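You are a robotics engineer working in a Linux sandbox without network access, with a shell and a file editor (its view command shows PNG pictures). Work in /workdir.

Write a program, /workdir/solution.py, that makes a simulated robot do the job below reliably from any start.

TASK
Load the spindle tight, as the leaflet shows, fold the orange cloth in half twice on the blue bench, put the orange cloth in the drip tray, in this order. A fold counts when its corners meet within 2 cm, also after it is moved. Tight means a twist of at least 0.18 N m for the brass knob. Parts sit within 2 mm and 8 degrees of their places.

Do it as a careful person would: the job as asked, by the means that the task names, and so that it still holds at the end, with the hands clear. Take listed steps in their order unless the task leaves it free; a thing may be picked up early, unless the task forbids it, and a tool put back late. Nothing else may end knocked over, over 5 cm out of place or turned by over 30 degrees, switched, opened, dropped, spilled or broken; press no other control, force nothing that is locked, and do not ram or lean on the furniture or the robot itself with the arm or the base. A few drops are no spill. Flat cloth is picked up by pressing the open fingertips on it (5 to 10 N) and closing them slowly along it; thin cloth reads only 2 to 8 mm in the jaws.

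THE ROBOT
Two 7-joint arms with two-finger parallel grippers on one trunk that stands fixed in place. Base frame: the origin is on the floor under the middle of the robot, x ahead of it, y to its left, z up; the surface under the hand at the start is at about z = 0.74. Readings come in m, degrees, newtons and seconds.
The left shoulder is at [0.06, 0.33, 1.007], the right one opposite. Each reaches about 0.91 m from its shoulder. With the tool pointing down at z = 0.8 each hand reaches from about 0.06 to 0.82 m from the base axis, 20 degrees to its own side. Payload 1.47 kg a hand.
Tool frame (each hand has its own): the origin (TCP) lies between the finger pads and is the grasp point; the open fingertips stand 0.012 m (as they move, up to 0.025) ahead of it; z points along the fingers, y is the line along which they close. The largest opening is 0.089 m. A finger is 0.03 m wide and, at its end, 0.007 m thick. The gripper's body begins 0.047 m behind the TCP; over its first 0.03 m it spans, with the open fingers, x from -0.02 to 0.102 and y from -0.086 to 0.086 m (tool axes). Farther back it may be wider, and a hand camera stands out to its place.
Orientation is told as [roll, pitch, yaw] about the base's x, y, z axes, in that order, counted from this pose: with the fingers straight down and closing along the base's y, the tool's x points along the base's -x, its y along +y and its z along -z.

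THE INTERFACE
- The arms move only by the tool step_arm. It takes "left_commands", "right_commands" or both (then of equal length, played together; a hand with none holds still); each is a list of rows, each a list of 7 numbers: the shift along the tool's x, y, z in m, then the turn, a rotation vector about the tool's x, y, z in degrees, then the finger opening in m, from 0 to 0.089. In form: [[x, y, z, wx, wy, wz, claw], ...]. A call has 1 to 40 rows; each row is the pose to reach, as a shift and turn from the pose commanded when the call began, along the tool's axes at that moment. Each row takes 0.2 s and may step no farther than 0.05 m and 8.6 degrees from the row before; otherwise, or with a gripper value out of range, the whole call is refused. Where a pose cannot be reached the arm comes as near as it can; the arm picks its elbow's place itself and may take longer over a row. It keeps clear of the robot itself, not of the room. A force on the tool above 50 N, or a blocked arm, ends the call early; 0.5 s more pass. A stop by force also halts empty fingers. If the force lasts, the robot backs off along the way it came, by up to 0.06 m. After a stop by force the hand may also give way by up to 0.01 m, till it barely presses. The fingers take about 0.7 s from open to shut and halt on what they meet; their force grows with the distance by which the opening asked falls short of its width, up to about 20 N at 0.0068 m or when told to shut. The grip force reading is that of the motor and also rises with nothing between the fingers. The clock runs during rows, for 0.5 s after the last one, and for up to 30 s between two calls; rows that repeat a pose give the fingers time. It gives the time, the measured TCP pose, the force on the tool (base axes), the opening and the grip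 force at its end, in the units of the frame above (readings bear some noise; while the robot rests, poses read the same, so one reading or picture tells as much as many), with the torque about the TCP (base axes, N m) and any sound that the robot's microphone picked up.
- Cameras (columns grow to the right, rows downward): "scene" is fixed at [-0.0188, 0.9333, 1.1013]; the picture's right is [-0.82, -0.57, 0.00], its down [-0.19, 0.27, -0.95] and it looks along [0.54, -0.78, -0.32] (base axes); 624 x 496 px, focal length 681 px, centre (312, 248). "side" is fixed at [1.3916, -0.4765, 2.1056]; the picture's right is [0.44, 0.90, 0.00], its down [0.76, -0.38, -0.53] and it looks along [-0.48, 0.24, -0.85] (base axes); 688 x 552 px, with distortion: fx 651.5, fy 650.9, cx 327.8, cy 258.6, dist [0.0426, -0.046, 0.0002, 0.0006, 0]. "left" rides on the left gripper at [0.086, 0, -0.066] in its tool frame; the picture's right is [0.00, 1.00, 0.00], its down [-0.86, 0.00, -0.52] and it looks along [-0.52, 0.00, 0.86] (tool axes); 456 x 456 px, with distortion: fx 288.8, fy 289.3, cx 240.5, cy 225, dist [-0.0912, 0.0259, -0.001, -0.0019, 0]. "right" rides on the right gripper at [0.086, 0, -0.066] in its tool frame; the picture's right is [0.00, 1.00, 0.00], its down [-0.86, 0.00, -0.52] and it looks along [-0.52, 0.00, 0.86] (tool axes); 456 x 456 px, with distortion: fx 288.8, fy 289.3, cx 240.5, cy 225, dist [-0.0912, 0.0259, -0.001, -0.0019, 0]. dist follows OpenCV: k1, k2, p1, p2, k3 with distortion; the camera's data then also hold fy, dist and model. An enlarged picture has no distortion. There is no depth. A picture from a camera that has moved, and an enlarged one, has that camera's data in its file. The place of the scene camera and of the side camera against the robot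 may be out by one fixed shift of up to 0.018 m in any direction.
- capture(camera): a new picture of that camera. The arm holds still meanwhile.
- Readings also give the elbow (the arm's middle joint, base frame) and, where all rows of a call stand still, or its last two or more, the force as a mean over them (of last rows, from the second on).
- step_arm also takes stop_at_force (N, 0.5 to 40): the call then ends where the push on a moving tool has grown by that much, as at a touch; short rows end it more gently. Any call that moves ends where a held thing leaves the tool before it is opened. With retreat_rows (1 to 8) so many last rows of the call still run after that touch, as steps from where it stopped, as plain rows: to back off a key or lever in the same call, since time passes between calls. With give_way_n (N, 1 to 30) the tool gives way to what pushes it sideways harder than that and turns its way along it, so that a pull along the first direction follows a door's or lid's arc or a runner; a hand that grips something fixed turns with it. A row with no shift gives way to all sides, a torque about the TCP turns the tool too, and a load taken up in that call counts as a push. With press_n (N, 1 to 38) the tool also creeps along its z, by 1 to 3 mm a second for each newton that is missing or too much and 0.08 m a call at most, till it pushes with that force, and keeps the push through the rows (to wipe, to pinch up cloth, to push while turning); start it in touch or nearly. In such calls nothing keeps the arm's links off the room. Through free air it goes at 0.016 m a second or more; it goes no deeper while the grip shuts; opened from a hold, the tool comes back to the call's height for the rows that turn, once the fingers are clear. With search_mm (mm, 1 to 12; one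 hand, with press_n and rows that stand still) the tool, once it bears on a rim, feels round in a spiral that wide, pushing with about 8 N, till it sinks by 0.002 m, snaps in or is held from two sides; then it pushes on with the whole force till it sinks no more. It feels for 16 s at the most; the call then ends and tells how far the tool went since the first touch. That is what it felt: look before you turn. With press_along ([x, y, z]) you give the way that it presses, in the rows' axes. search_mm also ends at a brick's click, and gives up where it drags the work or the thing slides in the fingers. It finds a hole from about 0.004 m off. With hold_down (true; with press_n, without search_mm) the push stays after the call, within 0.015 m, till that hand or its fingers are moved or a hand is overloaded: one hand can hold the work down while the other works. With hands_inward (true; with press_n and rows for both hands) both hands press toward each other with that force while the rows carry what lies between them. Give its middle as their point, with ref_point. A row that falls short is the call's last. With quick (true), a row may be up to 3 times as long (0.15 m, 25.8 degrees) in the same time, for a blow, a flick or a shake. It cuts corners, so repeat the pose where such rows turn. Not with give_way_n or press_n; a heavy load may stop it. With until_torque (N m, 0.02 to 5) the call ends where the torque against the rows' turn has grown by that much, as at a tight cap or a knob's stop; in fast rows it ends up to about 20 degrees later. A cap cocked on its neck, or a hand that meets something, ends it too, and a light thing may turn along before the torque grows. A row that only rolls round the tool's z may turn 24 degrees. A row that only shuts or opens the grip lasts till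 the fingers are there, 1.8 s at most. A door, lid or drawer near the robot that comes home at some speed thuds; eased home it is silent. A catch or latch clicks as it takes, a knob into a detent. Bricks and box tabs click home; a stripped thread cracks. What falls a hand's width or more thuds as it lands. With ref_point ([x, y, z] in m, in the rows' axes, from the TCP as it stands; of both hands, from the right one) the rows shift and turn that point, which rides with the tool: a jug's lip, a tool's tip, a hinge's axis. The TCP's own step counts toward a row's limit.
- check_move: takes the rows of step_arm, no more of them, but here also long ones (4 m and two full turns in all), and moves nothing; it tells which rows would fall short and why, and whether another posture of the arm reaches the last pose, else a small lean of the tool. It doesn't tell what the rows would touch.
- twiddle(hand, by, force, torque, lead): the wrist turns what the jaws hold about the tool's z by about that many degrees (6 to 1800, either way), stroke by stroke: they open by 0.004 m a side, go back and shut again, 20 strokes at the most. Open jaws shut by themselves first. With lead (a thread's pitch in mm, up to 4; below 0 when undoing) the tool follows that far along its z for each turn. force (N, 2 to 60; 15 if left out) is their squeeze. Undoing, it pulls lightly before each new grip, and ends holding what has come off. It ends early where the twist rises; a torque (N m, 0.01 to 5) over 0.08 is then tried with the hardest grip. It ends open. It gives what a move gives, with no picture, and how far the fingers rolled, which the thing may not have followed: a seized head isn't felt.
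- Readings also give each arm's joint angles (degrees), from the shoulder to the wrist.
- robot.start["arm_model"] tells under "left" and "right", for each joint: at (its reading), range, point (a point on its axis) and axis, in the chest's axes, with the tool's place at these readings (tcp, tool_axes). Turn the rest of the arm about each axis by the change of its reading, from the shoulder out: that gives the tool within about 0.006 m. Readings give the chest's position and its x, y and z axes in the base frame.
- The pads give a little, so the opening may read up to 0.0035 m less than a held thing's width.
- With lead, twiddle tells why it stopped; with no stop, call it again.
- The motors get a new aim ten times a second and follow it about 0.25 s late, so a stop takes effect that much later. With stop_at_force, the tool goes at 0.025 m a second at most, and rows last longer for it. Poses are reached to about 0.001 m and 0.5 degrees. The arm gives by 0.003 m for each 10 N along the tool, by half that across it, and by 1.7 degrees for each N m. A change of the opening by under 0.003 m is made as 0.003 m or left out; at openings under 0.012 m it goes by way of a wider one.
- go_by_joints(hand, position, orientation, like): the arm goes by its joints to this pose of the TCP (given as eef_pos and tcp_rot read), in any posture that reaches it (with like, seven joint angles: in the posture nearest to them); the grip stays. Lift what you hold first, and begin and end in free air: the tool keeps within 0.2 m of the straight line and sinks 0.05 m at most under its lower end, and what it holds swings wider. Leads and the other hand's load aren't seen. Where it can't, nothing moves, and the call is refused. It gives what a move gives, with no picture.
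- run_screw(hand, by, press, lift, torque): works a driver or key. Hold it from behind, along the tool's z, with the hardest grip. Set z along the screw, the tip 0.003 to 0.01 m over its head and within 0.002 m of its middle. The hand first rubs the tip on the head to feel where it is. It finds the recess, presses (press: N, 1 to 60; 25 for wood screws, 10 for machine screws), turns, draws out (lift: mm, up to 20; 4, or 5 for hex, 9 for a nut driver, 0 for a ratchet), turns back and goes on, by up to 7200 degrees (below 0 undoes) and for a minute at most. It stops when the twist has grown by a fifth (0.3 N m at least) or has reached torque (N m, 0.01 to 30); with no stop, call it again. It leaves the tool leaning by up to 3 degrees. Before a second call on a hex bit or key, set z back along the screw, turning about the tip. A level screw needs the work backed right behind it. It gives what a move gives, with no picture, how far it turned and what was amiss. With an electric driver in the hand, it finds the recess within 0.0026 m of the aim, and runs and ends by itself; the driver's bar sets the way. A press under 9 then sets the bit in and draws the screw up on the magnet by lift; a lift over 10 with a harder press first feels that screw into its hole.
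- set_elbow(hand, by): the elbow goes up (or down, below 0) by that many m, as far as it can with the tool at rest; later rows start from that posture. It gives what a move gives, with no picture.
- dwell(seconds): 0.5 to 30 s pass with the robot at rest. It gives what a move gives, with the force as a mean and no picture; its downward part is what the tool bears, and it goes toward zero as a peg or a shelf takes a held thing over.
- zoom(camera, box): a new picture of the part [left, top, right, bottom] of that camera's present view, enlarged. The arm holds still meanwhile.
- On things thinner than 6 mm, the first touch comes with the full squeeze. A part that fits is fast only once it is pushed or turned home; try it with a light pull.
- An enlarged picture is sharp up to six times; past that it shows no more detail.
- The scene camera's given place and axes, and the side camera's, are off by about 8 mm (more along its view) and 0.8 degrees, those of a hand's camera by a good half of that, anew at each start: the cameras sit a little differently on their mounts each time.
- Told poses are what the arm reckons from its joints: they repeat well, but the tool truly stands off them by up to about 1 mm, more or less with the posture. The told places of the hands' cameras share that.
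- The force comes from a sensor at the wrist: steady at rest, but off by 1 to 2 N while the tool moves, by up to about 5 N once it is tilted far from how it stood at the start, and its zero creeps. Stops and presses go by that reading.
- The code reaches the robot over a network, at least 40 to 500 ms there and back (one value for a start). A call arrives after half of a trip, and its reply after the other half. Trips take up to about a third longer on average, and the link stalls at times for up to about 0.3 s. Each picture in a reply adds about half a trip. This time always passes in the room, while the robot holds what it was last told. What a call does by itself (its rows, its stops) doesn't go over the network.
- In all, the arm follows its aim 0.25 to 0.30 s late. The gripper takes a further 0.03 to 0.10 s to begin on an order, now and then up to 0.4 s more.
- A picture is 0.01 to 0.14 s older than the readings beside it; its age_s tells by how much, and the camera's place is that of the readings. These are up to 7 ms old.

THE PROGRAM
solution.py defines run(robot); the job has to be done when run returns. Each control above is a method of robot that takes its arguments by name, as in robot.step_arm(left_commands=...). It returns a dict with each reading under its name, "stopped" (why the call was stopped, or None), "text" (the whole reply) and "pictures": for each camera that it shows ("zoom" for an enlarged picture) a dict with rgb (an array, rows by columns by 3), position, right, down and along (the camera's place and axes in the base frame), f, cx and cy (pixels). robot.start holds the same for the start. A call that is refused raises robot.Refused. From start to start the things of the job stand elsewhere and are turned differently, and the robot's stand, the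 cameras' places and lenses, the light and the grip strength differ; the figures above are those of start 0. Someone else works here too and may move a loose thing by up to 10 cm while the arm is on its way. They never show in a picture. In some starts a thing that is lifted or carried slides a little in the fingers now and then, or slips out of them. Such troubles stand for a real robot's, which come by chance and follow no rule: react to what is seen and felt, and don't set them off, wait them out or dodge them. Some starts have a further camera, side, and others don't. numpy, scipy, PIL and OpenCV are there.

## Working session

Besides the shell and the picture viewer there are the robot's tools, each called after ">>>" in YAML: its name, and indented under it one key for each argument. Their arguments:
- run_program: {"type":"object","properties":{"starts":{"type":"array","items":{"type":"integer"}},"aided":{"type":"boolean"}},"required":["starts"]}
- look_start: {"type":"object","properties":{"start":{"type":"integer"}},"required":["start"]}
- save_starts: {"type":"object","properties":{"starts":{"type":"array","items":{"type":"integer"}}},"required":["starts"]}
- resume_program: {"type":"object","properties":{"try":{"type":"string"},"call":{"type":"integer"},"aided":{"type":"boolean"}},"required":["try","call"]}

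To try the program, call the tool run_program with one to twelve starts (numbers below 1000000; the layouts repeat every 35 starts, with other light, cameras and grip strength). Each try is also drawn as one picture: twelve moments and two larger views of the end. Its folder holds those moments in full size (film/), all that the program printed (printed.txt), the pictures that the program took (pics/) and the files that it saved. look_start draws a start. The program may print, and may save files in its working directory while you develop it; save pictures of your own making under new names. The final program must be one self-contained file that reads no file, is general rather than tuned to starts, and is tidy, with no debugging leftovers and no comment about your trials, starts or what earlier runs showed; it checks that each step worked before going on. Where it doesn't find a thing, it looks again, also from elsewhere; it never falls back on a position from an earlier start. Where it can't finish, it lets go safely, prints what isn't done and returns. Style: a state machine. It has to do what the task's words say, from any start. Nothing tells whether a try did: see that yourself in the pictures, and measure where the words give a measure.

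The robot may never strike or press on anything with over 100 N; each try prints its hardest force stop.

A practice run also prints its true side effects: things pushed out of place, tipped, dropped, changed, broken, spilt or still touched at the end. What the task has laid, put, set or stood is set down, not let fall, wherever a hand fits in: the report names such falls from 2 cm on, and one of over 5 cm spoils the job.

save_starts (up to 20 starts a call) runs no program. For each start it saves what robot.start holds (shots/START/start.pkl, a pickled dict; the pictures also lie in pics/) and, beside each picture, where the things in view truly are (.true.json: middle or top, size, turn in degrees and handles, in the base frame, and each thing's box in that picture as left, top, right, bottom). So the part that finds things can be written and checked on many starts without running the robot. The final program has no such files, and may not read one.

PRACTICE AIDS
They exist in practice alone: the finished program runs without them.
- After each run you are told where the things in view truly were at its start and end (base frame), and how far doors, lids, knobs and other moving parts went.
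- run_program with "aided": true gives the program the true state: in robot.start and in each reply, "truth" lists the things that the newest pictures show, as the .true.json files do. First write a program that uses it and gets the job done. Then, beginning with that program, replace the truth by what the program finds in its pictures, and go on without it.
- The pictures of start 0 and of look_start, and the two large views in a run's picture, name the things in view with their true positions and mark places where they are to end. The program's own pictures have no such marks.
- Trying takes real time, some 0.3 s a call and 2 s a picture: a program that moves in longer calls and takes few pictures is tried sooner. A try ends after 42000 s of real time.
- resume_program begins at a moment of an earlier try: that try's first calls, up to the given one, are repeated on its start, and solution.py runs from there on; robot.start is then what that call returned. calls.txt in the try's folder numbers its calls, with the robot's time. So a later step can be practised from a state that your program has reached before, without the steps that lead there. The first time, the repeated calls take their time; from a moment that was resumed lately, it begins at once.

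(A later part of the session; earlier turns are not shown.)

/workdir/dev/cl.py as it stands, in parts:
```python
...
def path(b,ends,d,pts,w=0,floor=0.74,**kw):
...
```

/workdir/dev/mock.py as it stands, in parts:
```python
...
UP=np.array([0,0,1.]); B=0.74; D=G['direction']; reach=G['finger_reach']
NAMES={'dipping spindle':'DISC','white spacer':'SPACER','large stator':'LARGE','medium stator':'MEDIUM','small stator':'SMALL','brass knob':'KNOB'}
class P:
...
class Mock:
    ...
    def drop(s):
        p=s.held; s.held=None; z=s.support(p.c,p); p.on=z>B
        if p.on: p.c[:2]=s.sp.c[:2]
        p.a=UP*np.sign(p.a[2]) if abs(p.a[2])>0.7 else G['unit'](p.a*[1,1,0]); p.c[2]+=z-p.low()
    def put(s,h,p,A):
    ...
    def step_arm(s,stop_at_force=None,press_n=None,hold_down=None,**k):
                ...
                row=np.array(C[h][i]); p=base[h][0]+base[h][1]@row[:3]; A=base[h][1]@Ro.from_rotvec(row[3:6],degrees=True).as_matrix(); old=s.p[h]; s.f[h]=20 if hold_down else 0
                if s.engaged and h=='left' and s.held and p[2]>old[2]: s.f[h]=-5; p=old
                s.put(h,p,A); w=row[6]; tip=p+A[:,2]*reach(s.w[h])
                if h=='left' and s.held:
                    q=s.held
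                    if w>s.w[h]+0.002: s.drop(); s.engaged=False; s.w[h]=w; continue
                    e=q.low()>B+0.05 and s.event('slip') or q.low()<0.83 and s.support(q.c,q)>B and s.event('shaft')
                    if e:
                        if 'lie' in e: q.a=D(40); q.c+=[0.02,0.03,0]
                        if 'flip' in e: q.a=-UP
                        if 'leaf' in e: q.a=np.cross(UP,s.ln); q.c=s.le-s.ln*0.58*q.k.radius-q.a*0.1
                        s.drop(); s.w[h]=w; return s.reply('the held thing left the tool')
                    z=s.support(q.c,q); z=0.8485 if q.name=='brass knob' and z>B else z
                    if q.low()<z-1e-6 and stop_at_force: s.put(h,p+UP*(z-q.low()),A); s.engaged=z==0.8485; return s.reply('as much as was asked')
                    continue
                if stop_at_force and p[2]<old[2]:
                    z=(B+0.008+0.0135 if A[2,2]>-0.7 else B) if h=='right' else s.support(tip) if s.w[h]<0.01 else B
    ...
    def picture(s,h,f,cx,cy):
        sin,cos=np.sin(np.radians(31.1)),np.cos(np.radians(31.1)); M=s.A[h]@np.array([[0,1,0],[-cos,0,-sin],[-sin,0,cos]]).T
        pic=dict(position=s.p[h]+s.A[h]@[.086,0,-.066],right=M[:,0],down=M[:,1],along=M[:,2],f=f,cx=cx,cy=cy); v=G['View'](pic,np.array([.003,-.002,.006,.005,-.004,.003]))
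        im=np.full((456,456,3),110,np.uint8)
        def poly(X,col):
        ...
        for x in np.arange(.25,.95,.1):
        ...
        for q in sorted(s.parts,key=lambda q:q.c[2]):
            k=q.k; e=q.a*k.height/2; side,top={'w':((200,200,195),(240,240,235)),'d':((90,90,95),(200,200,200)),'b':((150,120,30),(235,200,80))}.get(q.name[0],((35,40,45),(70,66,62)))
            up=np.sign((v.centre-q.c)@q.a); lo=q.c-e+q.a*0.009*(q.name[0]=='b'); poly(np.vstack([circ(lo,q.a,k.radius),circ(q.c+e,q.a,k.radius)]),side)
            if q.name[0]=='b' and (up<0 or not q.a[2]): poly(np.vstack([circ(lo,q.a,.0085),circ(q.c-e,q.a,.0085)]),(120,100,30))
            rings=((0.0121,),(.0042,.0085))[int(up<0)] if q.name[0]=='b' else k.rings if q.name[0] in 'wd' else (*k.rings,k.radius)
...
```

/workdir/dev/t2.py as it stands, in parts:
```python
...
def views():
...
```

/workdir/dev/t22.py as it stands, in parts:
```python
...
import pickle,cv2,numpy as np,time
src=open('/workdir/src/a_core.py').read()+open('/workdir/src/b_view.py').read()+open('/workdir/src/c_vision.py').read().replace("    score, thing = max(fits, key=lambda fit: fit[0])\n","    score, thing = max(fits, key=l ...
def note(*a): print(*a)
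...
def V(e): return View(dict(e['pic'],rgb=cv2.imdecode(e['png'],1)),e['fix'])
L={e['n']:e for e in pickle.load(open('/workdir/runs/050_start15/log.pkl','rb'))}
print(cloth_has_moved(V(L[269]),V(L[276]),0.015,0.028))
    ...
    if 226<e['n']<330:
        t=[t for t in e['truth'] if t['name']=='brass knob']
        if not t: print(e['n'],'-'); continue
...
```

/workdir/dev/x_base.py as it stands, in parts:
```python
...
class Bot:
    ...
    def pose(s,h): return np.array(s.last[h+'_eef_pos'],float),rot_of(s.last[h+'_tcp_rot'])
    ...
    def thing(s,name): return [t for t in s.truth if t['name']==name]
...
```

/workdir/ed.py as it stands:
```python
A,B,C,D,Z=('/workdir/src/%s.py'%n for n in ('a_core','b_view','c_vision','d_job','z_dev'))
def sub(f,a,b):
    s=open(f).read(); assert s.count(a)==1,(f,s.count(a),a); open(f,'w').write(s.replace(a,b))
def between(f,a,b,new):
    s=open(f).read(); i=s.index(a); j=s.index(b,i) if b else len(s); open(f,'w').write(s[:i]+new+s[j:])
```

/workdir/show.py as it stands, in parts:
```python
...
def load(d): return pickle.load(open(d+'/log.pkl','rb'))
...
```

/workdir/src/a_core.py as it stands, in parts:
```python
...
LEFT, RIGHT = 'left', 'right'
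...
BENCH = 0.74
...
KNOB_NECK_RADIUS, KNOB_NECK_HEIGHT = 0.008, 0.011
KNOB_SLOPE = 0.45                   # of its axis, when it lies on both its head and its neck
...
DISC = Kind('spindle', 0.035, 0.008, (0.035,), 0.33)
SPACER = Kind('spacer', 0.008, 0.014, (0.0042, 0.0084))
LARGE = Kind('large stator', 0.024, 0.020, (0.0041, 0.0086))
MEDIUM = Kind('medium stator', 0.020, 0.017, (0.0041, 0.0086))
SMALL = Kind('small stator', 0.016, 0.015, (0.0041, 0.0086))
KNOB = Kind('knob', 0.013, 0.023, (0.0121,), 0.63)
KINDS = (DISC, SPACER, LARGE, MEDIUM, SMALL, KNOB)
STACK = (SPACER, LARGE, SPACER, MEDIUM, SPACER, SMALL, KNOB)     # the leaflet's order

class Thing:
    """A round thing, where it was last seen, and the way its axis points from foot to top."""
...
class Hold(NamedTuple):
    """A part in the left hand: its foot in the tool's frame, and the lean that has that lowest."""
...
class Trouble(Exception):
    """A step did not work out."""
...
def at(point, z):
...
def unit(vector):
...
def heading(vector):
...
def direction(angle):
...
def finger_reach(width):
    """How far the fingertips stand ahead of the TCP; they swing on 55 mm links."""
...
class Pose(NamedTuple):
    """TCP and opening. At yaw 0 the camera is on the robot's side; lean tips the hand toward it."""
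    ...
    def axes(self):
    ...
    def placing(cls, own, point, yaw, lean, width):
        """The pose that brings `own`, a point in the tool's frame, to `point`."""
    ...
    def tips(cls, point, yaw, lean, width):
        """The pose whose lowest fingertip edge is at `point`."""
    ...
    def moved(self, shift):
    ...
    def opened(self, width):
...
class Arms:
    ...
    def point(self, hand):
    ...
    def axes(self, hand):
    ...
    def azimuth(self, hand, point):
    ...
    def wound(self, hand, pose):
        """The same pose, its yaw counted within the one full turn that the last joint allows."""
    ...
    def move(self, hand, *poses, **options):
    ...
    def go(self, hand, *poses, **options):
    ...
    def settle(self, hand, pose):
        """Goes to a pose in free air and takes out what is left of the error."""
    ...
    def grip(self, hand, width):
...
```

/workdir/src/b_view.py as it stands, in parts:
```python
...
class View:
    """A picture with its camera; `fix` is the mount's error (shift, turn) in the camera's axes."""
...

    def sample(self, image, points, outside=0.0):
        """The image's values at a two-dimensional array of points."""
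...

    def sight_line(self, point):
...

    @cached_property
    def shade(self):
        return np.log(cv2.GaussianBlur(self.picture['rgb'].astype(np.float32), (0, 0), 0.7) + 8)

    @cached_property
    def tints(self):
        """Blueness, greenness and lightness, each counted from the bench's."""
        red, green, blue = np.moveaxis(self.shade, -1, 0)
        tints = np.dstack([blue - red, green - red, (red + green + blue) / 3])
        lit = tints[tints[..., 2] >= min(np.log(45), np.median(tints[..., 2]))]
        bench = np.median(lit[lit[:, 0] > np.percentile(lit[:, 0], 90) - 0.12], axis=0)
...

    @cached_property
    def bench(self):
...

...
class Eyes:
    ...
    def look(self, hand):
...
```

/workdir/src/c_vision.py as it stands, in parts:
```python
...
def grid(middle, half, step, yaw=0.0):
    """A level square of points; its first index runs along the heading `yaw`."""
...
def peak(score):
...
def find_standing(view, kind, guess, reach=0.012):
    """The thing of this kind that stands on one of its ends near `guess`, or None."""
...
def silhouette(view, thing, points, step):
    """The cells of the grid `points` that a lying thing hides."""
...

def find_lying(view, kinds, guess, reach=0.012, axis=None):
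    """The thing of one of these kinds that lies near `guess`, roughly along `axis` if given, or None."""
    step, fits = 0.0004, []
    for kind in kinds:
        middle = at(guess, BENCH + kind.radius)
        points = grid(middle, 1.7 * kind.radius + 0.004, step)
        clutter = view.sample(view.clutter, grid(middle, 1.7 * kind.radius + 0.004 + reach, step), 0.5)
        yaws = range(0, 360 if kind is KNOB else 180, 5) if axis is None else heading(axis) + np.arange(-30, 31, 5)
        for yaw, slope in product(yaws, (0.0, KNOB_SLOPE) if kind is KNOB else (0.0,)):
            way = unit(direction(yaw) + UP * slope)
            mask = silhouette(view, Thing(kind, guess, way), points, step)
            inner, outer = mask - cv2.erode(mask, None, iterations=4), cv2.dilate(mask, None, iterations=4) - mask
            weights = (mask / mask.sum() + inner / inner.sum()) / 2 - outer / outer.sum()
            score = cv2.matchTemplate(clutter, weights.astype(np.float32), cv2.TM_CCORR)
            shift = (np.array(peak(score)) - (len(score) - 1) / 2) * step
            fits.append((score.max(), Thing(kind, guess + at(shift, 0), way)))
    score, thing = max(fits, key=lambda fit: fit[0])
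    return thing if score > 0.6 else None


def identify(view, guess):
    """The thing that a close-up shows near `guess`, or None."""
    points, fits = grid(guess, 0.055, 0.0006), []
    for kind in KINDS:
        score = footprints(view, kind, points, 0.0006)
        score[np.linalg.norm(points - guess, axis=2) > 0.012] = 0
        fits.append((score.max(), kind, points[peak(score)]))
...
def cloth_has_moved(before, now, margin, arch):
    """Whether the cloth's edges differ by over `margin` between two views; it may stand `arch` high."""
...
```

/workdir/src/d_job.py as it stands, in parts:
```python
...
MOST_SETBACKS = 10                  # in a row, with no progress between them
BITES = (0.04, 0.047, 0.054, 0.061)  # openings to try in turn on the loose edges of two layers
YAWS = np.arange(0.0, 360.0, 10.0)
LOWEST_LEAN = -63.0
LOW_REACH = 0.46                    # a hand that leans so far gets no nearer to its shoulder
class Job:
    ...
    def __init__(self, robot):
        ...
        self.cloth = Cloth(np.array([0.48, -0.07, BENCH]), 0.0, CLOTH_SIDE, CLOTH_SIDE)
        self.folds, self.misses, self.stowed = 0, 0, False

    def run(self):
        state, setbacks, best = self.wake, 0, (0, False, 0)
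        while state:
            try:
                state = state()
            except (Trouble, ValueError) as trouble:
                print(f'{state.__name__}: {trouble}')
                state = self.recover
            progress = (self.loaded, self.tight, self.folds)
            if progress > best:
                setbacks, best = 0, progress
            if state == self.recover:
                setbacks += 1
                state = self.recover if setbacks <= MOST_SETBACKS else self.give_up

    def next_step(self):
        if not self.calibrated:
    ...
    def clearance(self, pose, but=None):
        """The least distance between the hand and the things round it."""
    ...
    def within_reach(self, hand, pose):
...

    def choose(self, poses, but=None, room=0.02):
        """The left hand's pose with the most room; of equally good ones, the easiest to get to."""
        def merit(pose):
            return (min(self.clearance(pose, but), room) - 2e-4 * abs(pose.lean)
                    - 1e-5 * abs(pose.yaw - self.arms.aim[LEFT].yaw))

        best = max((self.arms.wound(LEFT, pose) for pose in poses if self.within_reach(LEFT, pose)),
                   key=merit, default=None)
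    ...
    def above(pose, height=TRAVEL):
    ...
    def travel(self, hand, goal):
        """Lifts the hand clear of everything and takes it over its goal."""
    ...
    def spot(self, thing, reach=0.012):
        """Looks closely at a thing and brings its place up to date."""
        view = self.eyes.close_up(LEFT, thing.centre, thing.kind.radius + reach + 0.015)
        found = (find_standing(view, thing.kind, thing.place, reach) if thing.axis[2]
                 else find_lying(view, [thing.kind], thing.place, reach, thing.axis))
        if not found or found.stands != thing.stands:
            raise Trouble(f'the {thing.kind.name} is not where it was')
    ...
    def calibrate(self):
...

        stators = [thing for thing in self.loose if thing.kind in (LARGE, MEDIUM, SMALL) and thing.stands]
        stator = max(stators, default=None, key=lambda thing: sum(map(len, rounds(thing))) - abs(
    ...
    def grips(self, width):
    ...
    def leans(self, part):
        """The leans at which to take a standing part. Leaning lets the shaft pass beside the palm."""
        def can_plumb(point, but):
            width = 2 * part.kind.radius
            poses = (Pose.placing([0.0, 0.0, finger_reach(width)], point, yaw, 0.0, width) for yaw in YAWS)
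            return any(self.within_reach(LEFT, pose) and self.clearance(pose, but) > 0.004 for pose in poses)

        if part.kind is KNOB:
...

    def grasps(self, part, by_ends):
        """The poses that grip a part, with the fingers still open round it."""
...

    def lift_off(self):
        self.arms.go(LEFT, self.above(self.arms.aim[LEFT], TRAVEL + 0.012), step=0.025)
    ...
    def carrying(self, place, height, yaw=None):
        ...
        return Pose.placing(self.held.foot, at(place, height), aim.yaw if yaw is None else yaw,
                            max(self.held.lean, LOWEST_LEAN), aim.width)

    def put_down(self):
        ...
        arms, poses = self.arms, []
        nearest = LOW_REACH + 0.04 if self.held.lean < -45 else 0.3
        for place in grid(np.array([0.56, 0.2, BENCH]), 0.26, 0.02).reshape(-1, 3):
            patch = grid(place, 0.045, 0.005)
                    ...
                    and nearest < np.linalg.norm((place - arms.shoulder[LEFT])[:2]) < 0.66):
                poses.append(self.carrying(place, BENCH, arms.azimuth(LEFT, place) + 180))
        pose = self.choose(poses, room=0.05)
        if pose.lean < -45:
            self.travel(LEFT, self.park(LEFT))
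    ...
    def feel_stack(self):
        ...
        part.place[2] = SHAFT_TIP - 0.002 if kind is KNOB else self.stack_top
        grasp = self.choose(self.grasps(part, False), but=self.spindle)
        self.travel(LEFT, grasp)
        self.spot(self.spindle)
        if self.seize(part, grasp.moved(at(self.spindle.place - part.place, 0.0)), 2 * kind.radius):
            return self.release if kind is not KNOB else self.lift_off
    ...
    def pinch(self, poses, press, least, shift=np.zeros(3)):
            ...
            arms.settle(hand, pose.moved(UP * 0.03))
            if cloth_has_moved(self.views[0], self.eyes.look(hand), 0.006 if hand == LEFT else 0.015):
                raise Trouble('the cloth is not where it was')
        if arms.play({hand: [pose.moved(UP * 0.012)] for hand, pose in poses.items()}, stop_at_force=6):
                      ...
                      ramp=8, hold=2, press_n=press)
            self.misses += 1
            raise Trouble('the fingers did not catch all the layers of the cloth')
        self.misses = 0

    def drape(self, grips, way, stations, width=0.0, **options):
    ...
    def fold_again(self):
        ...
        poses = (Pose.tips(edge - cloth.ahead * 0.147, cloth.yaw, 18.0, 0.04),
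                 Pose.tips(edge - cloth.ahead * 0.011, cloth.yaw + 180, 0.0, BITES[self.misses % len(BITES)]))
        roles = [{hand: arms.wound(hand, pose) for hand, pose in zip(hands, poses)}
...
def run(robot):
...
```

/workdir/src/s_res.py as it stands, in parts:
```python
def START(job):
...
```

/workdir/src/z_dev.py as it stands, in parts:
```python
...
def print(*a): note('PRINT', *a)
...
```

View /workdir/v.png

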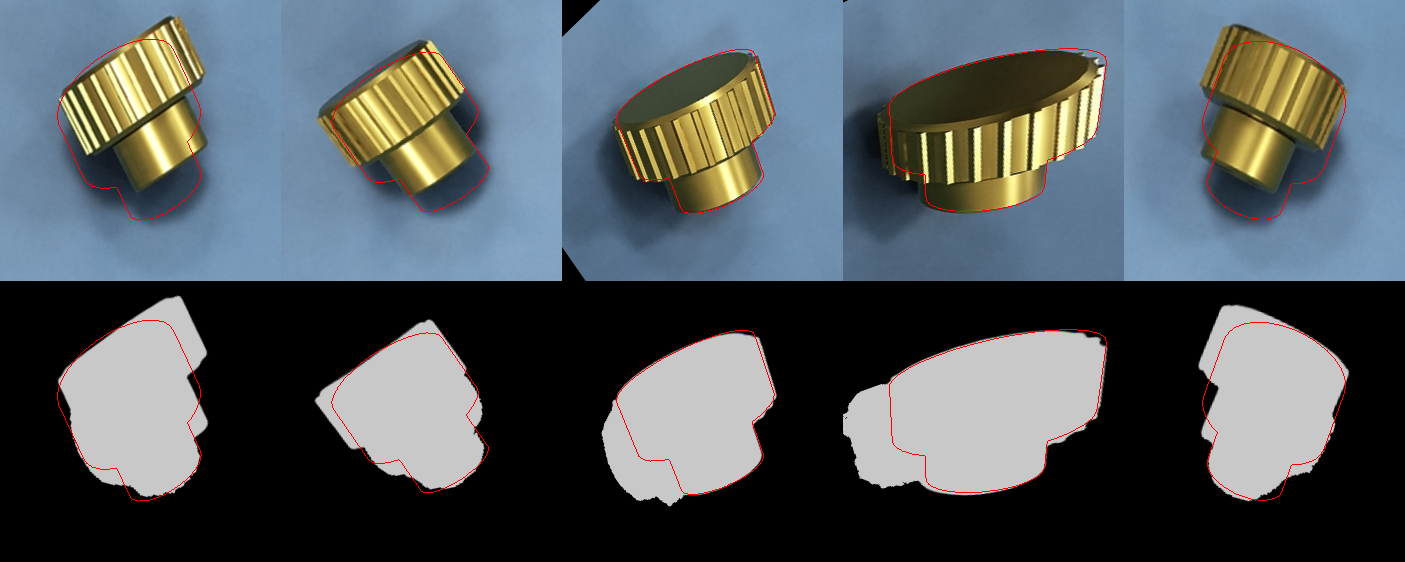

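```bash
cd /workdir && python3 - <<'E'
from ed import *
sub(B,'''    @cached_property
    def bench(self):
        blue, green, light = self.tints
        return np.clip((blue + 0.22) / 0.12, 0, 1) * (light > -0.7) * (green < 0.15 + blue / 2)
''','''    @cached_property
    def bluish(self):
        """Whatever has the bench's hue, however dark."""
        blue, green, _ = self.tints
        return np.clip((blue + 0.22) / 0.12, 0, 1) * (green < 0.15 + blue / 2)

    @cached_property
    def bench(self):
        return self.bluish * (self.tints[2] > -0.7)
''')
sub(C,'''        clutter = view.sample(view.clutter, grid(middle, 1.7 * kind.radius + 0.004 + reach, step), 0.5)
''','''        solid = view.clutter if kind in STATORS else np.minimum(view.clutter, 1 - view.bluish)
        clutter = view.sample(solid, grid(middle, 1.7 * kind.radius + 0.004 + reach, step), 0.5)
''')
sub(A,'''KINDS = (DISC, SPACER, LARGE, MEDIUM, SMALL, KNOB)
''','''STATORS = (LARGE, MEDIUM, SMALL)
KINDS = (DISC, SPACER, *STATORS, KNOB)
''')
sub(D,"thing.kind in (LARGE, MEDIUM, SMALL) and","thing.kind in STATORS and")
E
python3 dev/t22.py | grep -v capture | head -12
cat > dev/t24.py <<'E'
import sys; sys.path.insert(0,'/workdir')
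import pickle,cv2,numpy as np,time,glob
src=open('/workdir/src/a_core.py').read()+open('/workdir/src/b_view.py').read()+open('/workdir/src/c_vision.py').read().replace("    score, thing = max(fits, key=lambda fit: fit[0])\n","    score, thing = max(fits, key=lambda fit: fit[0]); print('  best',round(score,2),'other',round(max([f[0] for f in fits if f[1].kind is not thing.kind]+[0]),2),end=' ')\n")
if len(sys.argv)>2: src=src.replace("view.clutter if kind in STATORS else ","")
def note(*a): print(*a)
exec(src)
NAMES = {'white spacer': SPACER, 'large stator': LARGE, 'medium stator': MEDIUM, 'small stator': SMALL, 'brass knob': KNOB}
def V(e): return View(dict(e['pic'],rgb=cv2.imdecode(e['png'],1)),e['fix'])
for f in sorted(glob.glob('/workdir/runs/'+sys.argv[1]+'/log.pkl')):
    try: L=pickle.load(open(f,'rb'))
    except Exception: continue
    for e in L:
        if not isinstance(e,dict) or e.get('kind_of')!='zoom' or e.get('guess') is None or e.get('fix') is None: continue
        T=[t for t in e['truth'] or [] if t['name'] in NAMES and 30<t['tilt']<150 and t['centre'][2]<0.77 and np.linalg.norm((t['centre']-e['guess'])[:2])<0.02]
        if not T: continue
        t=T[0]; c=at(t['centre'],BENCH); th=find_lying(V(e),set(STACK),e['guess'])
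        print(f.split('/')[-2],e['n'],t['name'],t['tilt'],th and (th.kind.name,((th.place-c)*1000).round(1)[:2],round(heading(th.axis)),float(th.axis[2].round(2))))
E
python3 dev/t24.py '0[34]*'; python3 dev/t24.py '050_start1*'
```

```text
False
  best 0.79 other slope 0.63 231 identify ('knob', array([-2. , -0.6]), -145, np.float64(0.41)) -41.0 0.5
  best 0.8 other slope 0.61 238 identify ('knob', array([-1.6, -1. ]), -145, np.float64(0.41)) -41.0 0.5
  best 0.84 other slope 0.72 240 locate ('knob', array([-1.2, -1.6]), -145, np.float64(0.41)) -41.0 0.2
  best 0.79 other slope 0.73 243 locate ('knob', array([-0.8, -0.8]), -145, np.float64(0.41)) -41.0 0.2
  best 0.81 other slope 0.64 258 identify ('knob', array([-2.4, -0.2]), -155, np.float64(0.41)) -38.0 0.5
  best 0.79 other slope 0.63 266 identify ('knob', array([-2. , -0.6]), -155, np.float64(0.41)) -38.0 0.5
  best 0.8 other slope 0.73 268 locate ('knob', array([-0.8, -0.4]), -155, np.float64(0.41)) -38.0 0.2
  best 0.78 other slope 0.68 271 locate ('knob', array([-0.8, -0.4]), -150, np.float64(0.41)) -38.0 0.2
  best 0.81 other slope 0.67 286 identify ('knob', array([-1.4, -0.8]), 155, np.float64(0.41)) 3.0 0.5
  best 0.82 other slope 0.67 297 identify ('knob', array([-1. , -0.4]), 155, np.float64(0.41)) 3.0 0.5
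  best 0.81 other slope 0.68 308 identify ('knob', array([-1. , -0.8]), 155, np.float64(0.41)) 3.0 0.5
  best 0.79 other 0.5 033_start0 265 brass knob 90 ('knob', array([1.6, 1. ]), -10, 0.0)
  best 0.85 other 0.48 033_start0 267 brass knob 90 ('knob', array([-1. ,  0.4]), -10, 0.0)
  best 0.84 other 0.56 033_start0 269 brass knob 90 ('knob', array([-1.1,  0.5]), -10, 0.0)
  best 0.78 other 0.5 033_start0 278 brass knob 90 ('knob', array([2., 1.]), -10, 0.0)
  best 0.83 other 0.49 033_start0 280 brass knob 90 ('knob', array([-1.3,  0.3]), -10, 0.0)
  best 0.77 other 0.58 033_start0 283 brass knob 90 ('knob', array([-1.1,  0.6]), -10, 0.0)
  best 0.76 other 0.5 033_start0 367 brass knob 90 ('knob', array([2. , 0.8]), -5, 0.0)
  best 0.84 other 0.5 033_start0 369 brass knob 90 ('knob', array([-1.1,  0.4]), -5, 0.0)
  best 0.8 other 0.59 033_start0 372 brass knob 90 ('knob', array([-0.6,  0.3]), -5, 0.0)
  best 0.78 other 0.49 033_start0 450 brass knob 90 ('knob', array([2. , 0.6]), -5, 0.0)
  best 0.83 other 0.49 033_start0 452 brass knob 90 ('knob', array([-0.8,  0.2]), -5, 0.0)
  best 0.84 other 0.56 033_start0 455 brass knob 90 ('knob', array([-1.4,  0.4]), -5, 0.0)
  best 0.68 other 0.54 034_start3 153 medium stator 90 ('medium stator', array([-1. , -0.8]), 115, 0.0)
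  best 0.69 other 0.48 034_start3 159 medium stator 90 ('medium stator', array([ 0.2, -0.4]), 130, 0.0)
  best 0.72 other 0.45 034_start3 162 medium stator 90 ('medium stator', array([ 1.4, -1.6]), 110, 0.0)
  best 0.85 other 0.41 039_start0 149 white spacer 90 ('spacer', array([1.2, 0. ]), 65, 0.0)
  best 0.87 other 0.47 039_start0 154 white spacer 90 ('spacer', array([-0.8,  0.4]), 65, 0.0)
  best 0.84 other 0.44 039_start0 157 white spacer 90 ('spacer', array([-0.8,  0. ]), 60, 0.0)
  best 0.73 other 0.52 039_start0 274 brass knob 90 ('knob', array([1. , 0.4]), -5, 0.0)
  best 0.83 other 0.55 039_start0 276 brass knob 90 ('knob', array([-1.8,  0.4]), -5, 0.0)
  best 0.83 other 0.57 039_start0 279 brass knob 90 ('knob', array([-2.2,  0.4]), -5, 0.0)
  best 0.74 other 0.52 039_start0 332 brass knob 90 ('knob', array([0.6, 0.2]), -5, 0.0)
  best 0.84 other 0.56 039_start0 334 brass knob 90 ('knob', array([-1.8,  0.6]), -5, 0.0)
  best 0.83 other 0.58 039_start0 337 brass knob 90 ('knob', array([-2.6,  0.2]), -5, 0.0)
  best 0.73 other 0.52 039_start0 389 brass knob 90 ('knob', array([0.6, 0.6]), -5, 0.0)
  best 0.84 other 0.56 039_start0 391 brass knob 90 ('knob', array([-1.8,  1. ]), -5, 0.0)
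  best 0.82 other 0.57 039_start0 394 brass knob 90 ('knob', array([-2.2,  0.6]), -5, 0.0)
  best 0.74 other 0.52 039_start0 447 brass knob 90 ('knob', array([ 0.6, -0.2]), -10, 0.0)
  best 0.83 other 0.56 039_start0 449 brass knob 90 ('knob', array([-1.8,  0.6]), -5, 0.0)
  best 0.81 other 0.58 039_start0 452 brass knob 90 ('knob', array([-2.6,  0.6]), -5, 0.0)
  best 0.71 other 0.53 039_start0 505 brass knob 90 ('knob', array([0.2, 0.4]), -5, 0.0)
  best 0.84 other 0.56 039_start0 507 brass knob 90 ('knob', array([-2.2,  0.4]), -5, 0.0)
  best 0.83 other 0.57 039_start0 510 brass knob 90 ('knob', array([-2.6,  0.8]), -5, 0.0)
  best 0.74 other 0.52 039_start0 562 brass knob 90 ('knob', array([ 0.2, -0.2]), -5, 0.0)
  best 0.84 other 0.56 039_start0 564 brass knob 90 ('knob', array([-1.8,  0.2]), -5, 0.0)
  best 0.83 other 0.58 039_start0 567 brass knob 90 ('knob', array([-2.2, -0.2]), -5, 0.0)
  best 0.75 other 0.52 039_start0 628 brass knob 90 ('knob', array([ 0.4, -0.4]), -5, 0.0)
  best 0.84 other 0.56 039_start0 630 brass knob 90 ('knob', array([-2. , -0.4]), -5, 0.0)
  best 0.83 other 0.57 039_start0 633 brass knob 90 ('knob', array([-2.8, -0.4]), -5, 0.0)
  best 0.71 other 0.52 039_start0 685 brass knob 90 ('knob', array([0.2, 0.6]), -5, 0.0)
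  best 0.83 other 0.56 039_start0 687 brass knob 90 ('knob', array([-2.2,  0.6]), -5, 0.0)
  best 0.82 other 0.58 039_start0 690 brass knob 90 ('knob', array([-2.6,  0.6]), -5, 0.0)
  best 0.72 other 0.52 039_start0 731 brass knob 90 ('knob', array([1. , 0.6]), 175, 0.0)
  best 0.77 other 0.52 039_start0 733 brass knob 90 ('knob', array([-0.2,  0.6]), 175, 0.0)
  best 0.74 other 0.55 039_start0 736 brass knob 90 ('knob', array([-0.2,  1.4]), 175, 0.0)
  best 0.72 other 0.5 039_start0 754 brass knob 90 ('knob', array([1. , 0.2]), -95, 0.0)
  best 0.79 other 0.58 039_start0 756 brass knob 90 ('knob', array([-0.6,  1.4]), -95, 0.0)
  best 0.76 other 0.57 039_start0 758 brass knob 90 ('knob', array([ 2.2, -2.6]), -130, 0.41)
  best 0.75 other 0.52 039_start0 810 brass knob 90 ('knob', array([1.2, 0. ]), -5, 0.0)
  best 0.85 other 0.56 039_start0 812 brass knob 90 ('knob', array([-1.6,  0.4]), -5, 0.0)
  best 0.82 other 0.57 039_start0 815 brass knob 90 ('knob', array([-2.4,  0. ]), -5, 0.0)
```

```bash
cd /workdir && python3 - <<'E'
from ed import *
between(C,'def find_lying','def identify','''def find_lying(view, kinds, guess, reach=0.012, axis=None):
    """The thing of one of these kinds that lies near `guess`, roughly along `axis` if given, or None."""
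    step, fits = 0.0004, []
    for kind in kinds:
        if axis is None:
            ways = product(range(0, 360 if kind is KNOB else 180, 5), {0.0, KNOB_SLOPE * (kind is KNOB)})
        else:
            ways = product(heading(axis) + np.arange(-15, 16, 5), [KNOB_SLOPE * (axis[2] > 0)])
        middle, half = at(guess, BENCH + kind.radius), 1.7 * kind.radius + 0.004
        points = grid(middle, half, step)
        solid = view.sample(view.clutter if kind in STATORS else np.minimum(view.clutter, 1 - view.bluish),
                            grid(middle, half + reach, step), 0.5)
        for yaw, slope in ways:
            way = unit(direction(yaw) + UP * slope)
            mask = silhouette(view, Thing(kind, guess, way), points, step)
            inner = mask - cv2.erode(mask, None, iterations=4)
            outer = cv2.dilate(mask, None, iterations=4) - mask
            weights = (mask / mask.sum() + inner / inner.sum()) / 2 - outer / outer.sum()
            score = cv2.matchTemplate(solid, weights.astype(np.float32), cv2.TM_CCORR)
            shift = (np.array(peak(score)) - (len(score) - 1) / 2) * step
            fits.append((score.max(), Thing(kind, guess + at(shift, 0), way)))
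    score, thing = max(fits, key=lambda fit: fit[0])
    return thing if score > 0.6 else None


''')
sub(D,'''        found = (find_standing(view, thing.kind, thing.place, reach) if thing.axis[2]
                 else find_lying(view, [thing.kind], thing.place, reach, thing.axis))
''','''        found = (find_lying(view, [thing.kind], thing.place, reach, thing.axis) if thing.lies
                 else find_standing(view, thing.kind, thing.place, reach))
''')
between(D,'    def grasps(self','    def lift_off','''    def grasps(self, part):
        """The poses that take a part to load it or, if it has fallen over, to stand it up."""
        kind, width = part.kind, 2 * part.kind.radius
        reach = finger_reach(width)
        if part.stands:
            return [Pose.placing([0.0, 0.0, reach],
                                 part.place + UP * (0.011 if kind is KNOB else 0.0068 if lean else 0.003),
                                 yaw, lean, width + GAP) for yaw, lean in product(YAWS, self.leans(part))]
        if kind is KNOB:
            head = at(part.place + part.axis * KNOB_NECK_HEIGHT / 2, BENCH + kind.radius)
            lean = 0.0 if part.axis[2] > 0 else 18.0
            return [Pose.placing([-0.003, 0.0, reach - 0.005], head, yaw, lean, width + GAP)
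                    for yaw in ([heading(part.axis) + 180] if part.lies else YAWS)]
        return [Pose.placing([-0.007, 0.0, reach - 0.005], part.centre, heading(part.axis) + turn, 0.0,
                             width + GAP) for turn in (0, 180)]

    @staticmethod
    def makeshift_grasps(part):
        """Other poses that grip a lying part, good only for carrying it to a freer place."""
        kind, yaw, width = part.kind, heading(part.axis), 2 * part.kind.radius
        middle = at(part.place + part.axis * KNOB_NECK_HEIGHT / 2 * (kind is KNOB), BENCH + 0.003)
        across = [Pose.tips(middle, yaw + turn, lean, width).opened(width + GAP)
                  for turn, lean in product((0, 180), (0.0, 22.0, -22.0, -40.0))]
        by_ends = [Pose.placing([offset, 0.0, finger_reach(kind.height) - depth], part.centre, yaw + turn,
                                lean, kind.height + GAP) for turn in (90, 270)
                   for offset, depth, lean in ((-0.013, 0.005, 0.0), (0.013, 0.005, 0.0), (0.0, 0.001, 22.0))]
        return across if kind is KNOB else across + by_ends

    def fetch(self):
        """Picks up the next part. One that has fallen over is to be stood up, or first moved clear."""
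        arms, kind = self.arms, STACK[self.loaded]
        options = [thing for thing in self.loose if thing.kind is kind]
        if not options:
            raise Trouble(f'the {kind.name} is nowhere to be seen')
        part = min(options, key=lambda thing: (thing.stands, np.linalg.norm(thing.place - self.spindle.place)))
        makeshift = part.lies and not any(self.has_room(pose, part) for pose in self.grasps(part))
        grasps, out = self.makeshift_grasps if makeshift else self.grasps, part.way_from_cloth
        sidelong = [pose for pose in grasps(part) if out is not None and abs(direction(pose.yaw) @ out) > 0.97
                    and self.has_room(pose.moved(out * 0.03), part) and self.within_reach(LEFT, pose)]
        grasp = self.choose(sidelong or grasps(part), but=part)
        self.travel(LEFT, grasp)
        for height in (0.025, 0.01):
            self.spot(part)
            grasp = min((arms.wound(LEFT, pose) for pose in grasps(part)),
                        key=lambda pose: abs(pose.yaw - grasp.yaw) + abs(pose.lean - grasp.lean)
                        + np.linalg.norm(pose.point - grasp.point))
            arms.settle(LEFT, self.above(grasp, BENCH + part.height + height))
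        if sidelong:
            # Coming in from the side, the fingers push the cloth's edge away and do not clamp it.
            beside = grasp.moved(out * 0.03 - UP * 0.001)
            arms.go(LEFT, self.above(beside, BENCH + part.height + 0.01), beside,
                    beside.moved(-out * 0.04), step=0.008)
        if not self.seize(part, grasp, makeshift):
            raise Trouble(f'the fingers missed the {kind.name}')
        self.loose.remove(part)
        return self.lift_off

    def seize(self, part, grasp, makeshift=False):
        """Goes down round a part and shuts the fingers; tells whether they hold it."""
        arms, kind, width = self.arms, part.kind, grasp.width - GAP
        if arms.move(LEFT, grasp, stop_at_force=6):
            raise Trouble('the fingers met something')
        arms.grip(LEFT, width - 0.008 if kind is not KNOB else width - 0.012)
        if self.grips(width):
            foot, lean = part.place, grasp.lean
            if not (part.stands or makeshift):
                foot, lean = part.centre + direction(grasp.yaw) * kind.height / 2, LOWEST_LEAN
            self.held = Hold(kind, width, arms.axes(LEFT).T @ (foot - arms.point(LEFT)) * [1, 0, 1],
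                             lean, part.stands and not (kind is KNOB and lean))
        return bool(self.held)

''')
sub(D,'''                            max(self.held.lean, LOWEST_LEAN), aim.width)''','''                            self.held.lean, aim.width)''')
sub(D,'''        grasp = self.choose(self.grasps(part, False), but=self.spindle)''','''        grasp = self.choose(self.grasps(part), but=self.spindle)''')
sub(D,'''grasp.moved(at(self.spindle.place - part.place, 0.0)), 2 * kind.radius):''','''grasp.moved(at(self.spindle.place - part.place, 0.0))):''')
sub(D,'''            poses = (Pose.placing([0.0, 0.0, finger_reach(width)], point, yaw, 0.0, width) for yaw in YAWS)
            return any(self.within_reach(LEFT, pose) and self.clearance(pose, but) > 0.004 for pose in poses)
''','''            return any(self.has_room(Pose.tips(point, yaw, 0.0, width), but) for yaw in YAWS)
''')
sub(D,'''    def choose(self, poses''','''    def has_room(self, pose, but):
        return self.within_reach(LEFT, pose) and self.clearance(pose, but) > 0.004

    def choose(self, poses''')
sub(D,'''YAWS = np''','''GAP = 0.016                         # how much wider than a part the fingers open round it
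YAWS = np''')
sub(D,'''        nearest = LOW_REACH + 0.04 if self.held.lean < -45 else 0.3
''','''        nearest, turn = (LOW_REACH + 0.04, 180) if self.held.lean == LOWEST_LEAN else (0.32, 130)
''')
sub(D,"arms.azimuth(LEFT, place) + 180))\n        pose = self.choose(poses, room=0.05)\n        if pose.lean < -45:","arms.azimuth(LEFT, place) + turn))\n        pose = self.choose(poses, room=0.05)\n        if pose.lean == LOWEST_LEAN:")
# setbacks
sub(D,"self.folds, self.misses, self.stowed = 0, 0, False","self.folds, self.stowed, self.setbacks = 0, False, 0")
between(D,'    def run(self):','    def next_step','''    def run(self):
        state, best = self.wake, (0, False, 0)
        while state:
            try:
                state = state()
            except (Trouble, ValueError) as trouble:
                print(f'{state.__name__}: {trouble}')
                state = self.recover
            progress = (self.loaded, self.tight, self.folds)
            if progress > best:
                self.setbacks, best = 0, progress
            if state == self.recover:
                self.setbacks += 1
                state = self.recover if self.setbacks <= MOST_SETBACKS else self.give_up

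''')
sub(D,'''            if cloth_has_moved(self.views[0], self.eyes.look(hand), 0.006 if hand == LEFT else 0.015):
''','''            margin = (0.006 if hand == LEFT else 0.015) + 0.003 * self.setbacks
            if cloth_has_moved(self.views[0], self.eyes.look(hand), margin, 0.014 * self.folds):
''')
sub(D,'''            self.misses += 1
''','')
sub(D,'''        self.misses = 0
''','')
sub(D,"BITES[self.misses % len(BITES)]","BITES[self.setbacks % len(BITES)]")
E
./bld a_core b_view c_vision d_job z_dev && sed -i "s/p.a=UP\*np.sign(p.a\[2\]) if abs(p.a\[2\])>0.7 else G\['unit'\](p.a\*\[1,1,0\])/p.a=UP*np.sign(p.a[2]) if abs(p.a[2])>0.7 else G['unit'](G['unit'](p.a*[1,1,0])+UP*0.45*(p.a[2]>0.2 and p.name[0]=='b'))/; s/if 'lie' in e: q.a=D(40); q.c+=\[0.02,0.03,0\]/if 'lie' in e: q.a=G['unit'](D(float((e+'@40').split('@')[1]))+UP*0.45*('tilt' in e)); q.c+=[-0.008,-0.005,0]/; s/(up<0 or not q.a\[2\])/(up<0 or q.a[2]<0.5)/" dev/mock.py && for a in 0 60 120 155 200 250; do ./mk2 28 slip7lietilt@$a | cut -c1-200 | grep -v '^cloth\|^plan\|^in tray\|^seats\|^knob top\|^fix\|^calib' | sed 's/fetch thread //g' | tr '\n' '|'; echo; done
```

```text
stack 6 loose [] leaflet [0.62 0.27 0.74] [1.   0.05 0.  ] unused []|wake survey seen 2 views 7 missing [] maxerr 7 |survey seen 2 views 7 missing [] maxerr 1 |fetch   ! 151 the held thing left the tool|PRINT lift_off: the held thing left the tool|recover survey seen 2 views 1 missing [] maxerr 3 [('knob', array([0.259, 0.234]), array([0.91, 0.08, 0.41]), 66)]|fetch   spot err 164 knob [-1.9, 0.5]|  spot err 166 knob [-2.3, 2.9]|put_dow recover survey seen 2 views 1 missing [] maxerr 3 [('knob', array([0.361, 0.461]), array([ 0.91, -0.08,  0.41]), 66)]|fetch PRINT fetch: the knob is not where it was|recover survey seen 2 views 1 missing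 [] maxerr 3 [('knob', array([0.361, 0.461]), array([ 0.9 , -0.16,  0.41]), 66)]|fetch PRINT fetch: the knob is not where it was|recover survey seen 2 views 1 missing [] maxerr 3 [('knob', array([0.361, 0.461]), array([ 0.91, -0.08,  0.41]), 66)]|fetch PRINT fetch: the knob is not where it was|recover survey seen 2 views 1 missing [] maxerr 3 [('knob', array([0.361, 0.461]), array([ 0.91, -0.08,  0.41]), 66)]|fetch PRINT fetch: the knob is not where it was|recover survey seen 2 views 1 missing [] maxerr 3 [('knob', array([0.361, 0.461]), array([ 0.91, -0.08,  0.41]), 66)]|fetch PRINT fetch: the knob is not where it was|recover survey seen 2 views 1 missing [] maxerr 3 [('knob', array([0.361, 0.461]), array([ 0.91, -0.08,  0.41]), 66)]|fetch PRINT fetch: the knob is not where it was|recover survey seen 2 views 1 missing [] maxerr 3 [('knob', array([0.361, 0.461]), array([ 0.91, -0.08,  0.41]), 66)]|fetch PRINT fetch: the knob is not where it was|recover survey seen 2 views 1 missing [] maxerr 3 [('knob', array([0.361, 0.461]), array([ 0.91, -0.08,  0.41]), 66)]|fetch PRINT fetch: the knob is not where it was|recover survey seen 2 views 1 missing [] maxerr 3 [('knob', array([0.361, 0.461]), array([ 0.91, -0.08,  0.41]), 66)]|fetch PRINT fetch: the knob is not where it was|give_up PRINT Not done: the spindle is not loaded tight; the cloth is not folded twice; the cloth is not in the drip tray.|
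stack 7 loose [] leaflet [0.62 0.27 0.74] [1.   0.05 0.  ] unused []|wake survey seen 2 views 7 missing [] maxerr 7 |survey seen 2 views 7 missing [] maxerr 1 |fetch   ! 151 the held thing left the tool|PRINT lift_off: the held thing left the tool|recover survey seen 2 views 1 missing [] maxerr 3 [('knob', array([0.259, 0.235]), array([0.52, 0.75, 0.41]), 66)]|fetch put_dow recover survey seen 1 views 1 missing [] maxerr 2 [('knob', array([0.378, 0.239]), array([-0.57,  0.82,  0.  ]), 66)]|fetch   spot err 187 knob [3.0, -3.1]|put_dow recover survey seen 1 views 1 missing [] maxerr 1 |fetch hold_ba start_k screw_d knob top 0.0|inspect cloth [ 0.426 -0.094] yaw 4 size [299.7, 289.0]|fold_on inspect cloth [ 0.46  -0.094] yaw 4 size [151.3, 287.9]|fold_ag plan ['left', 'right'] 0.0 6|inspect cloth [ 0.459 -0.054] yaw 4 size [150.2, 144.9]|stow inspect cloth [ 0.458 -0.416] yaw -34 size [148.3, 153.8]|PRINT The spindle is loaded tight and the folded cloth lies in the drip tray.|
stack 7 loose [] leaflet [0.62 0.27 0.74] [1.   0.05 0.  ] unused []|wake survey seen 2 views 7 missing [] maxerr 7 |survey seen 2 views 7 missing [] maxerr 1 |fetch   ! 151 the held thing left the tool|PRINT lift_off: the held thing left the tool|recover survey seen 2 views 1 missing [] maxerr 3 [('knob', array([0.259, 0.235]), array([-0.39,  0.83,  0.41]), 66)]|fetch   spot err 164 knob [-2.8, -0.2]|PRINT fetch: the knob is not where it was|recover survey seen 2 views 1 missing [] maxerr 3 [('knob', array([0.259, 0.235]), array([-0.46,  0.79,  0.41]), 66)]|fetch   spot err 177 knob [-1.2, 1.8]|put_dow recover survey seen 1 views 1 missing [] maxerr 1 [('knob', array([0.5  , 0.339]), array([-0.64,  0.77,  0.  ]), 66)]|fetch   spot err 200 knob [1.1, -4.5]|put_dow recover survey seen 1 views 1 missing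 [] maxerr 1 |fetch hold_ba start_k screw_d knob top 0.0|inspect cloth [ 0.426 -0.094] yaw 4 size [299.7, 289.1]|fold_on inspect cloth [ 0.46  -0.094] yaw 4 size [151.2, 287.9]|fold_ag plan ['left', 'right'] 0.0 6|inspect cloth [ 0.459 -0.054] yaw 4 size [150.1, 144.8]|stow inspect cloth [ 0.458 -0.416] yaw -34 size [148.3, 153.8]|PRINT The spindle is loaded tight and the folded cloth lies in the drip tray.|
stack 7 loose [] leaflet [0.62 0.27 0.74] [1.   0.05 0.  ] unused []|wake survey seen 2 views 7 missing [] maxerr 7 |survey seen 2 views 7 missing [] maxerr 1 |fetch   ! 151 the held thing left the tool|PRINT lift_off: the held thing left the tool|recover survey seen 2 views 1 missing [] maxerr 3 [('knob', array([0.259, 0.235]), array([-0.83,  0.39,  0.41]), 66)]|fetch put_dow recover survey seen 2 views 1 missing [] maxerr 3 [('knob', array([0.358, 0.462]), array([-0.79,  0.46,  0.41]), 66)]|fetch   spot err 190 knob [4.5, -2.2]|put_dow recover survey seen 1 views 1 missing [] maxerr 1 |fetch hold_ba start_k screw_d knob top 0.0|inspect cloth [ 0.426 -0.094] yaw 4 size [299.7, 289.0]|fold_on inspect cloth [ 0.46  -0.094] yaw 4 size [151.2, 288.1]|fold_ag plan ['left', 'right'] 0.0 6|inspect cloth [ 0.459 -0.054] yaw 4 size [150.1, 144.9]|stow inspect cloth [ 0.458 -0.416] yaw -34 size [148.3, 153.9]|PRINT The spindle is loaded tight and the folded cloth lies in the drip tray.|
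stack 7 loose [] leaflet [0.62 0.27 0.74] [1.   0.05 0.  ] unused []|wake survey seen 2 views 7 missing [] maxerr 7 |survey seen 2 views 7 missing [] maxerr 1 |fetch   ! 151 the held thing left the tool|PRINT lift_off: the held thing left the tool|recover survey seen 2 views 1 missing [] maxerr 3 [('knob', array([0.259, 0.235]), array([-0.86, -0.31,  0.41]), 66)]|fetch   spot err 164 knob [-3.1, 0.2]|PRINT fetch: the knob is not where it was|recover survey seen 2 views 1 missing [] maxerr 3 [('knob', array([0.259, 0.235]), array([-0.86, -0.31,  0.41]), 66)]|fetch   spot err 177 knob [-3.1, 0.2]|PRINT fetch: the knob is not where it was|recover survey seen 2 views 1 missing [] maxerr 3 [('knob', array([0.259, 0.235]), array([-0.86, -0.31,  0.41]), 66)]|fetch put_dow recover survey seen 2 views 1 missing [] maxerr 3 [('knob', array([0.358, 0.462]), array([-0.79,  0.46,  0.41]), 66)]|fetch put_dow recover survey seen 1 views 1 missing [] maxerr 1 |fetch hold_ba start_k screw_d knob top 0.0|inspect cloth [ 0.426 -0.094] yaw 4 size [299.7, 289.1]|fold_on inspect cloth [ 0.46  -0.094] yaw 4 size [151.2, 287.9]|fold_ag plan ['left', 'right'] 0.0 6|inspect cloth [ 0.459 -0.054] yaw 4 size [150.2, 144.7]|stow inspect cloth [ 0.458 -0.416] yaw -34 size [148.4, 153.8]|PRINT The spindle is loaded tight and the folded cloth lies in the drip tray.|
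stack 6 loose [] leaflet [0.62 0.27 0.74] [1.   0.05 0.  ] unused []|wake survey seen 2 views 7 missing [] maxerr 7 |survey seen 2 views 7 missing [] maxerr 1 |fetch   ! 151 the held thing left the tool|PRINT lift_off: the held thing left the tool|recover survey seen 2 views 1 missing [] maxerr 2 [('knob', array([0.26 , 0.235]), array([-0.57, -0.82,  0.  ]), 66)]|fetch   spot err 164 knob [-2.4, 0.2]|PRINT fetch: the knob is not where it was|recover survey seen 2 views 1 missing [] maxerr 2 [('knob', array([0.26 , 0.235]), array([-0.57, -0.82,  0.  ]), 66)]|fetch   spot err 177 knob [-2.4, 0.2]|PRINT fetch: the knob is not where it was|recover survey seen 2 views 1 missing [] maxerr 2 [('knob', array([0.26 , 0.235]), array([-0.57, -0.82,  0.  ]), 66)]|fetch   spot err 190 knob [-2.4, 0.2]|PRINT fetch: the knob is not where it was|recover survey seen 2 views 1 missing [] maxerr 2 [('knob', array([0.26 , 0.235]), array([-0.57, -0.82,  0.  ]), 66)]|fetch   spot err 203 knob [-2.4, 0.2]|PRINT fetch: the knob is not where it was|recover survey seen 2 views 1 missing [] maxerr 2 [('knob', array([0.26 , 0.235]), array([-0.57, -0.82,  0.  ]), 66)]|fetch   spot err 216 knob [-2.4, 0.2]|PRINT fetch: the knob is not where it was|recover survey seen 2 views 1 missing [] maxerr 2 [('knob', array([0.26 , 0.235]), array([-0.57, -0.82,  0.  ]), 66)]|fetch   spot err 229 knob [-2.4, 0.2]|PRINT fetch: the knob is not where it was|recover survey seen 2 views 1 missing [] maxerr 2 [('knob', array([0.26 , 0.235]), array([-0.57, -0.82,  0.  ]), 66)]|fetch   spot err 242 knob [-2.4, 0.2]|PRINT fetch: the knob is not where it was|recover survey seen 2 views 1 missing [] maxerr 2 [('knob', array([0.26 , 0.235]), array([-0.57, -0.82,  0.  ]), 66)]|fetch   spot err 255 knob [-2.4, 0.2]|PRINT fetch: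 the knob is not where it was|recover survey seen 2 views 1 missing [] maxerr 2 [('knob', array([0.26 , 0.235]), array([-0.57, -0.82,  0.  ]), 66)]|fetch   spot err 268 knob [-2.4, 0.2]|PRINT fetch: the knob is not where it was|recover survey seen 2 views 1 missing [] maxerr 2 [('knob', array([0.26 , 0.235]), array([-0.57, -0.82,  0.  ]), 66)]|fetch   spot err 281 knob [-2.4, 0.2]|PRINT fetch: the knob is not where it was|give_up PRINT Not done: the spindle is not loaded tight; the cloth is not folded twice; the cloth is not in the drip tray.|
```

```bash
cd /workdir && python3 - <<'E'
from ed import *
sub(C,"return thing if score > 0.6 else None","return thing if score > (0.6 if axis is None else 0.5) else None")
sub(D,'''        """The left hand's pose with the most room; of equally good ones, the easiest to get to."""
        def merit(pose):
            return (min(self.clearance(pose, but), room) - 2e-4 * abs(pose.lean)
                    - 1e-5 * abs(pose.yaw - self.arms.aim[LEFT].yaw))

''','''        """The left hand's pose with the most room; after a setback, one from another side if it can."""
        def merit(pose):
            return min(self.clearance(pose, but), room) - 2e-4 * abs(pose.lean) - 1e-5 * abs(pose.yaw - liked)

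        aim = self.arms.aim[LEFT]
        liked = self.arms.wound(LEFT, aim._replace(yaw=aim.yaw + 100 * self.setbacks)).yaw
''')
E
sed -i "s/(150,120,30),(235,200,80)/(150,135,40),(235,215,90)/; s/(120,100,30)/(120,110,35)/; s/q.a\*0.009/q.a*0.011/" dev/mock.py
cat > mk3 <<'E'
#!/bin/bash
# mk3 START events: one line
cd /workdir; D=/tmp/mock_$1_$2; MOCKDIR=$D python3 dev/mock.py "$@" >$D.out 2>&1; echo "$* $(grep -c put_down $D/dbg.txt)p $(grep 'PRINT\|rror\|Traceback' $D/dbg.txt | sed 's/PRINT The spindle is loaded.*/OK/; s/PRINT //; s/the held thing left the tool/slip/' | uniq -c | sed 's/^ *1 //; s/^ *//' | tr '\n' ';' | cut -c1-200)"
E
chmod +x mk3; ./bld a_core b_view c_vision d_job z_dev; export OMP_NUM_THREADS=1; for s in 28 25; do for t in lietilt lie; do for a in 0 60 120 155 200 250 300; do echo $s slip7$t@$a; done; done; done | xargs -P2 -L1 ./mk3
```

```text
28 slip7lietilt@60 2p lift_off: slip;OK;
28 slip7lietilt@0 2p lift_off: slip;OK;
28 slip7lietilt@155 2p lift_off: slip;OK;
28 slip7lietilt@120 2p lift_off: slip;OK;
28 slip7lietilt@200 2p lift_off: slip;OK;
28 slip7lietilt@250 2p lift_off: slip;OK;
28 slip7lie@0 1p lift_off: slip;OK;
28 slip7lietilt@300 2p lift_off: slip;OK;
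28 slip7lie@60 2p lift_off: slip;OK;
28 slip7lie@120 2p lift_off: slip;OK;
28 slip7lie@155 2p lift_off: slip;OK;
28 slip7lie@200 2p lift_off: slip;OK;
28 slip7lie@300 1p lift_off: slip;OK;
28 slip7lie@250 2p lift_off: slip;OK;
25 slip7lietilt@0 0p lift_off: slip;10 fetch: there is no room for the hand;Not done: the spindle is not loaded tight; the cloth is not folded twice; the cloth is not in the drip tray.;
25 slip7lietilt@60 0p lift_off: slip;10 fetch: there is no room for the hand;Not done: the spindle is not loaded tight; the cloth is not folded twice; the cloth is not in the drip tray.;
25 slip7lietilt@120 2p lift_off: slip;OK;
25 slip7lietilt@155 2p lift_off: slip;OK;
25 slip7lietilt@200 2p lift_off: slip;OK;
25 slip7lietilt@250 0p lift_off: slip;10 fetch: there is no room for the hand;Not done: the spindle is not loaded tight; the cloth is not folded twice; the cloth is not in the drip tray.;
25 slip7lietilt@300 2p lift_off: slip;OK;
25 slip7lie@0 2p lift_off: slip;OK;
25 slip7lie@60 0p lift_off: slip;10 fetch: there is no room for the hand;Not done: the spindle is not loaded tight; the cloth is not folded twice; the cloth is not in the drip tray.;
25 slip7lie@120 2p lift_off: slip;OK;
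25 slip7lie@155 2p lift_off: slip;OK;
25 slip7lie@200 2p lift_off: slip;OK;
25 slip7lie@300 1p lift_off: slip;OK;
25 slip7lie@250 2p lift_off: slip;OK;
```

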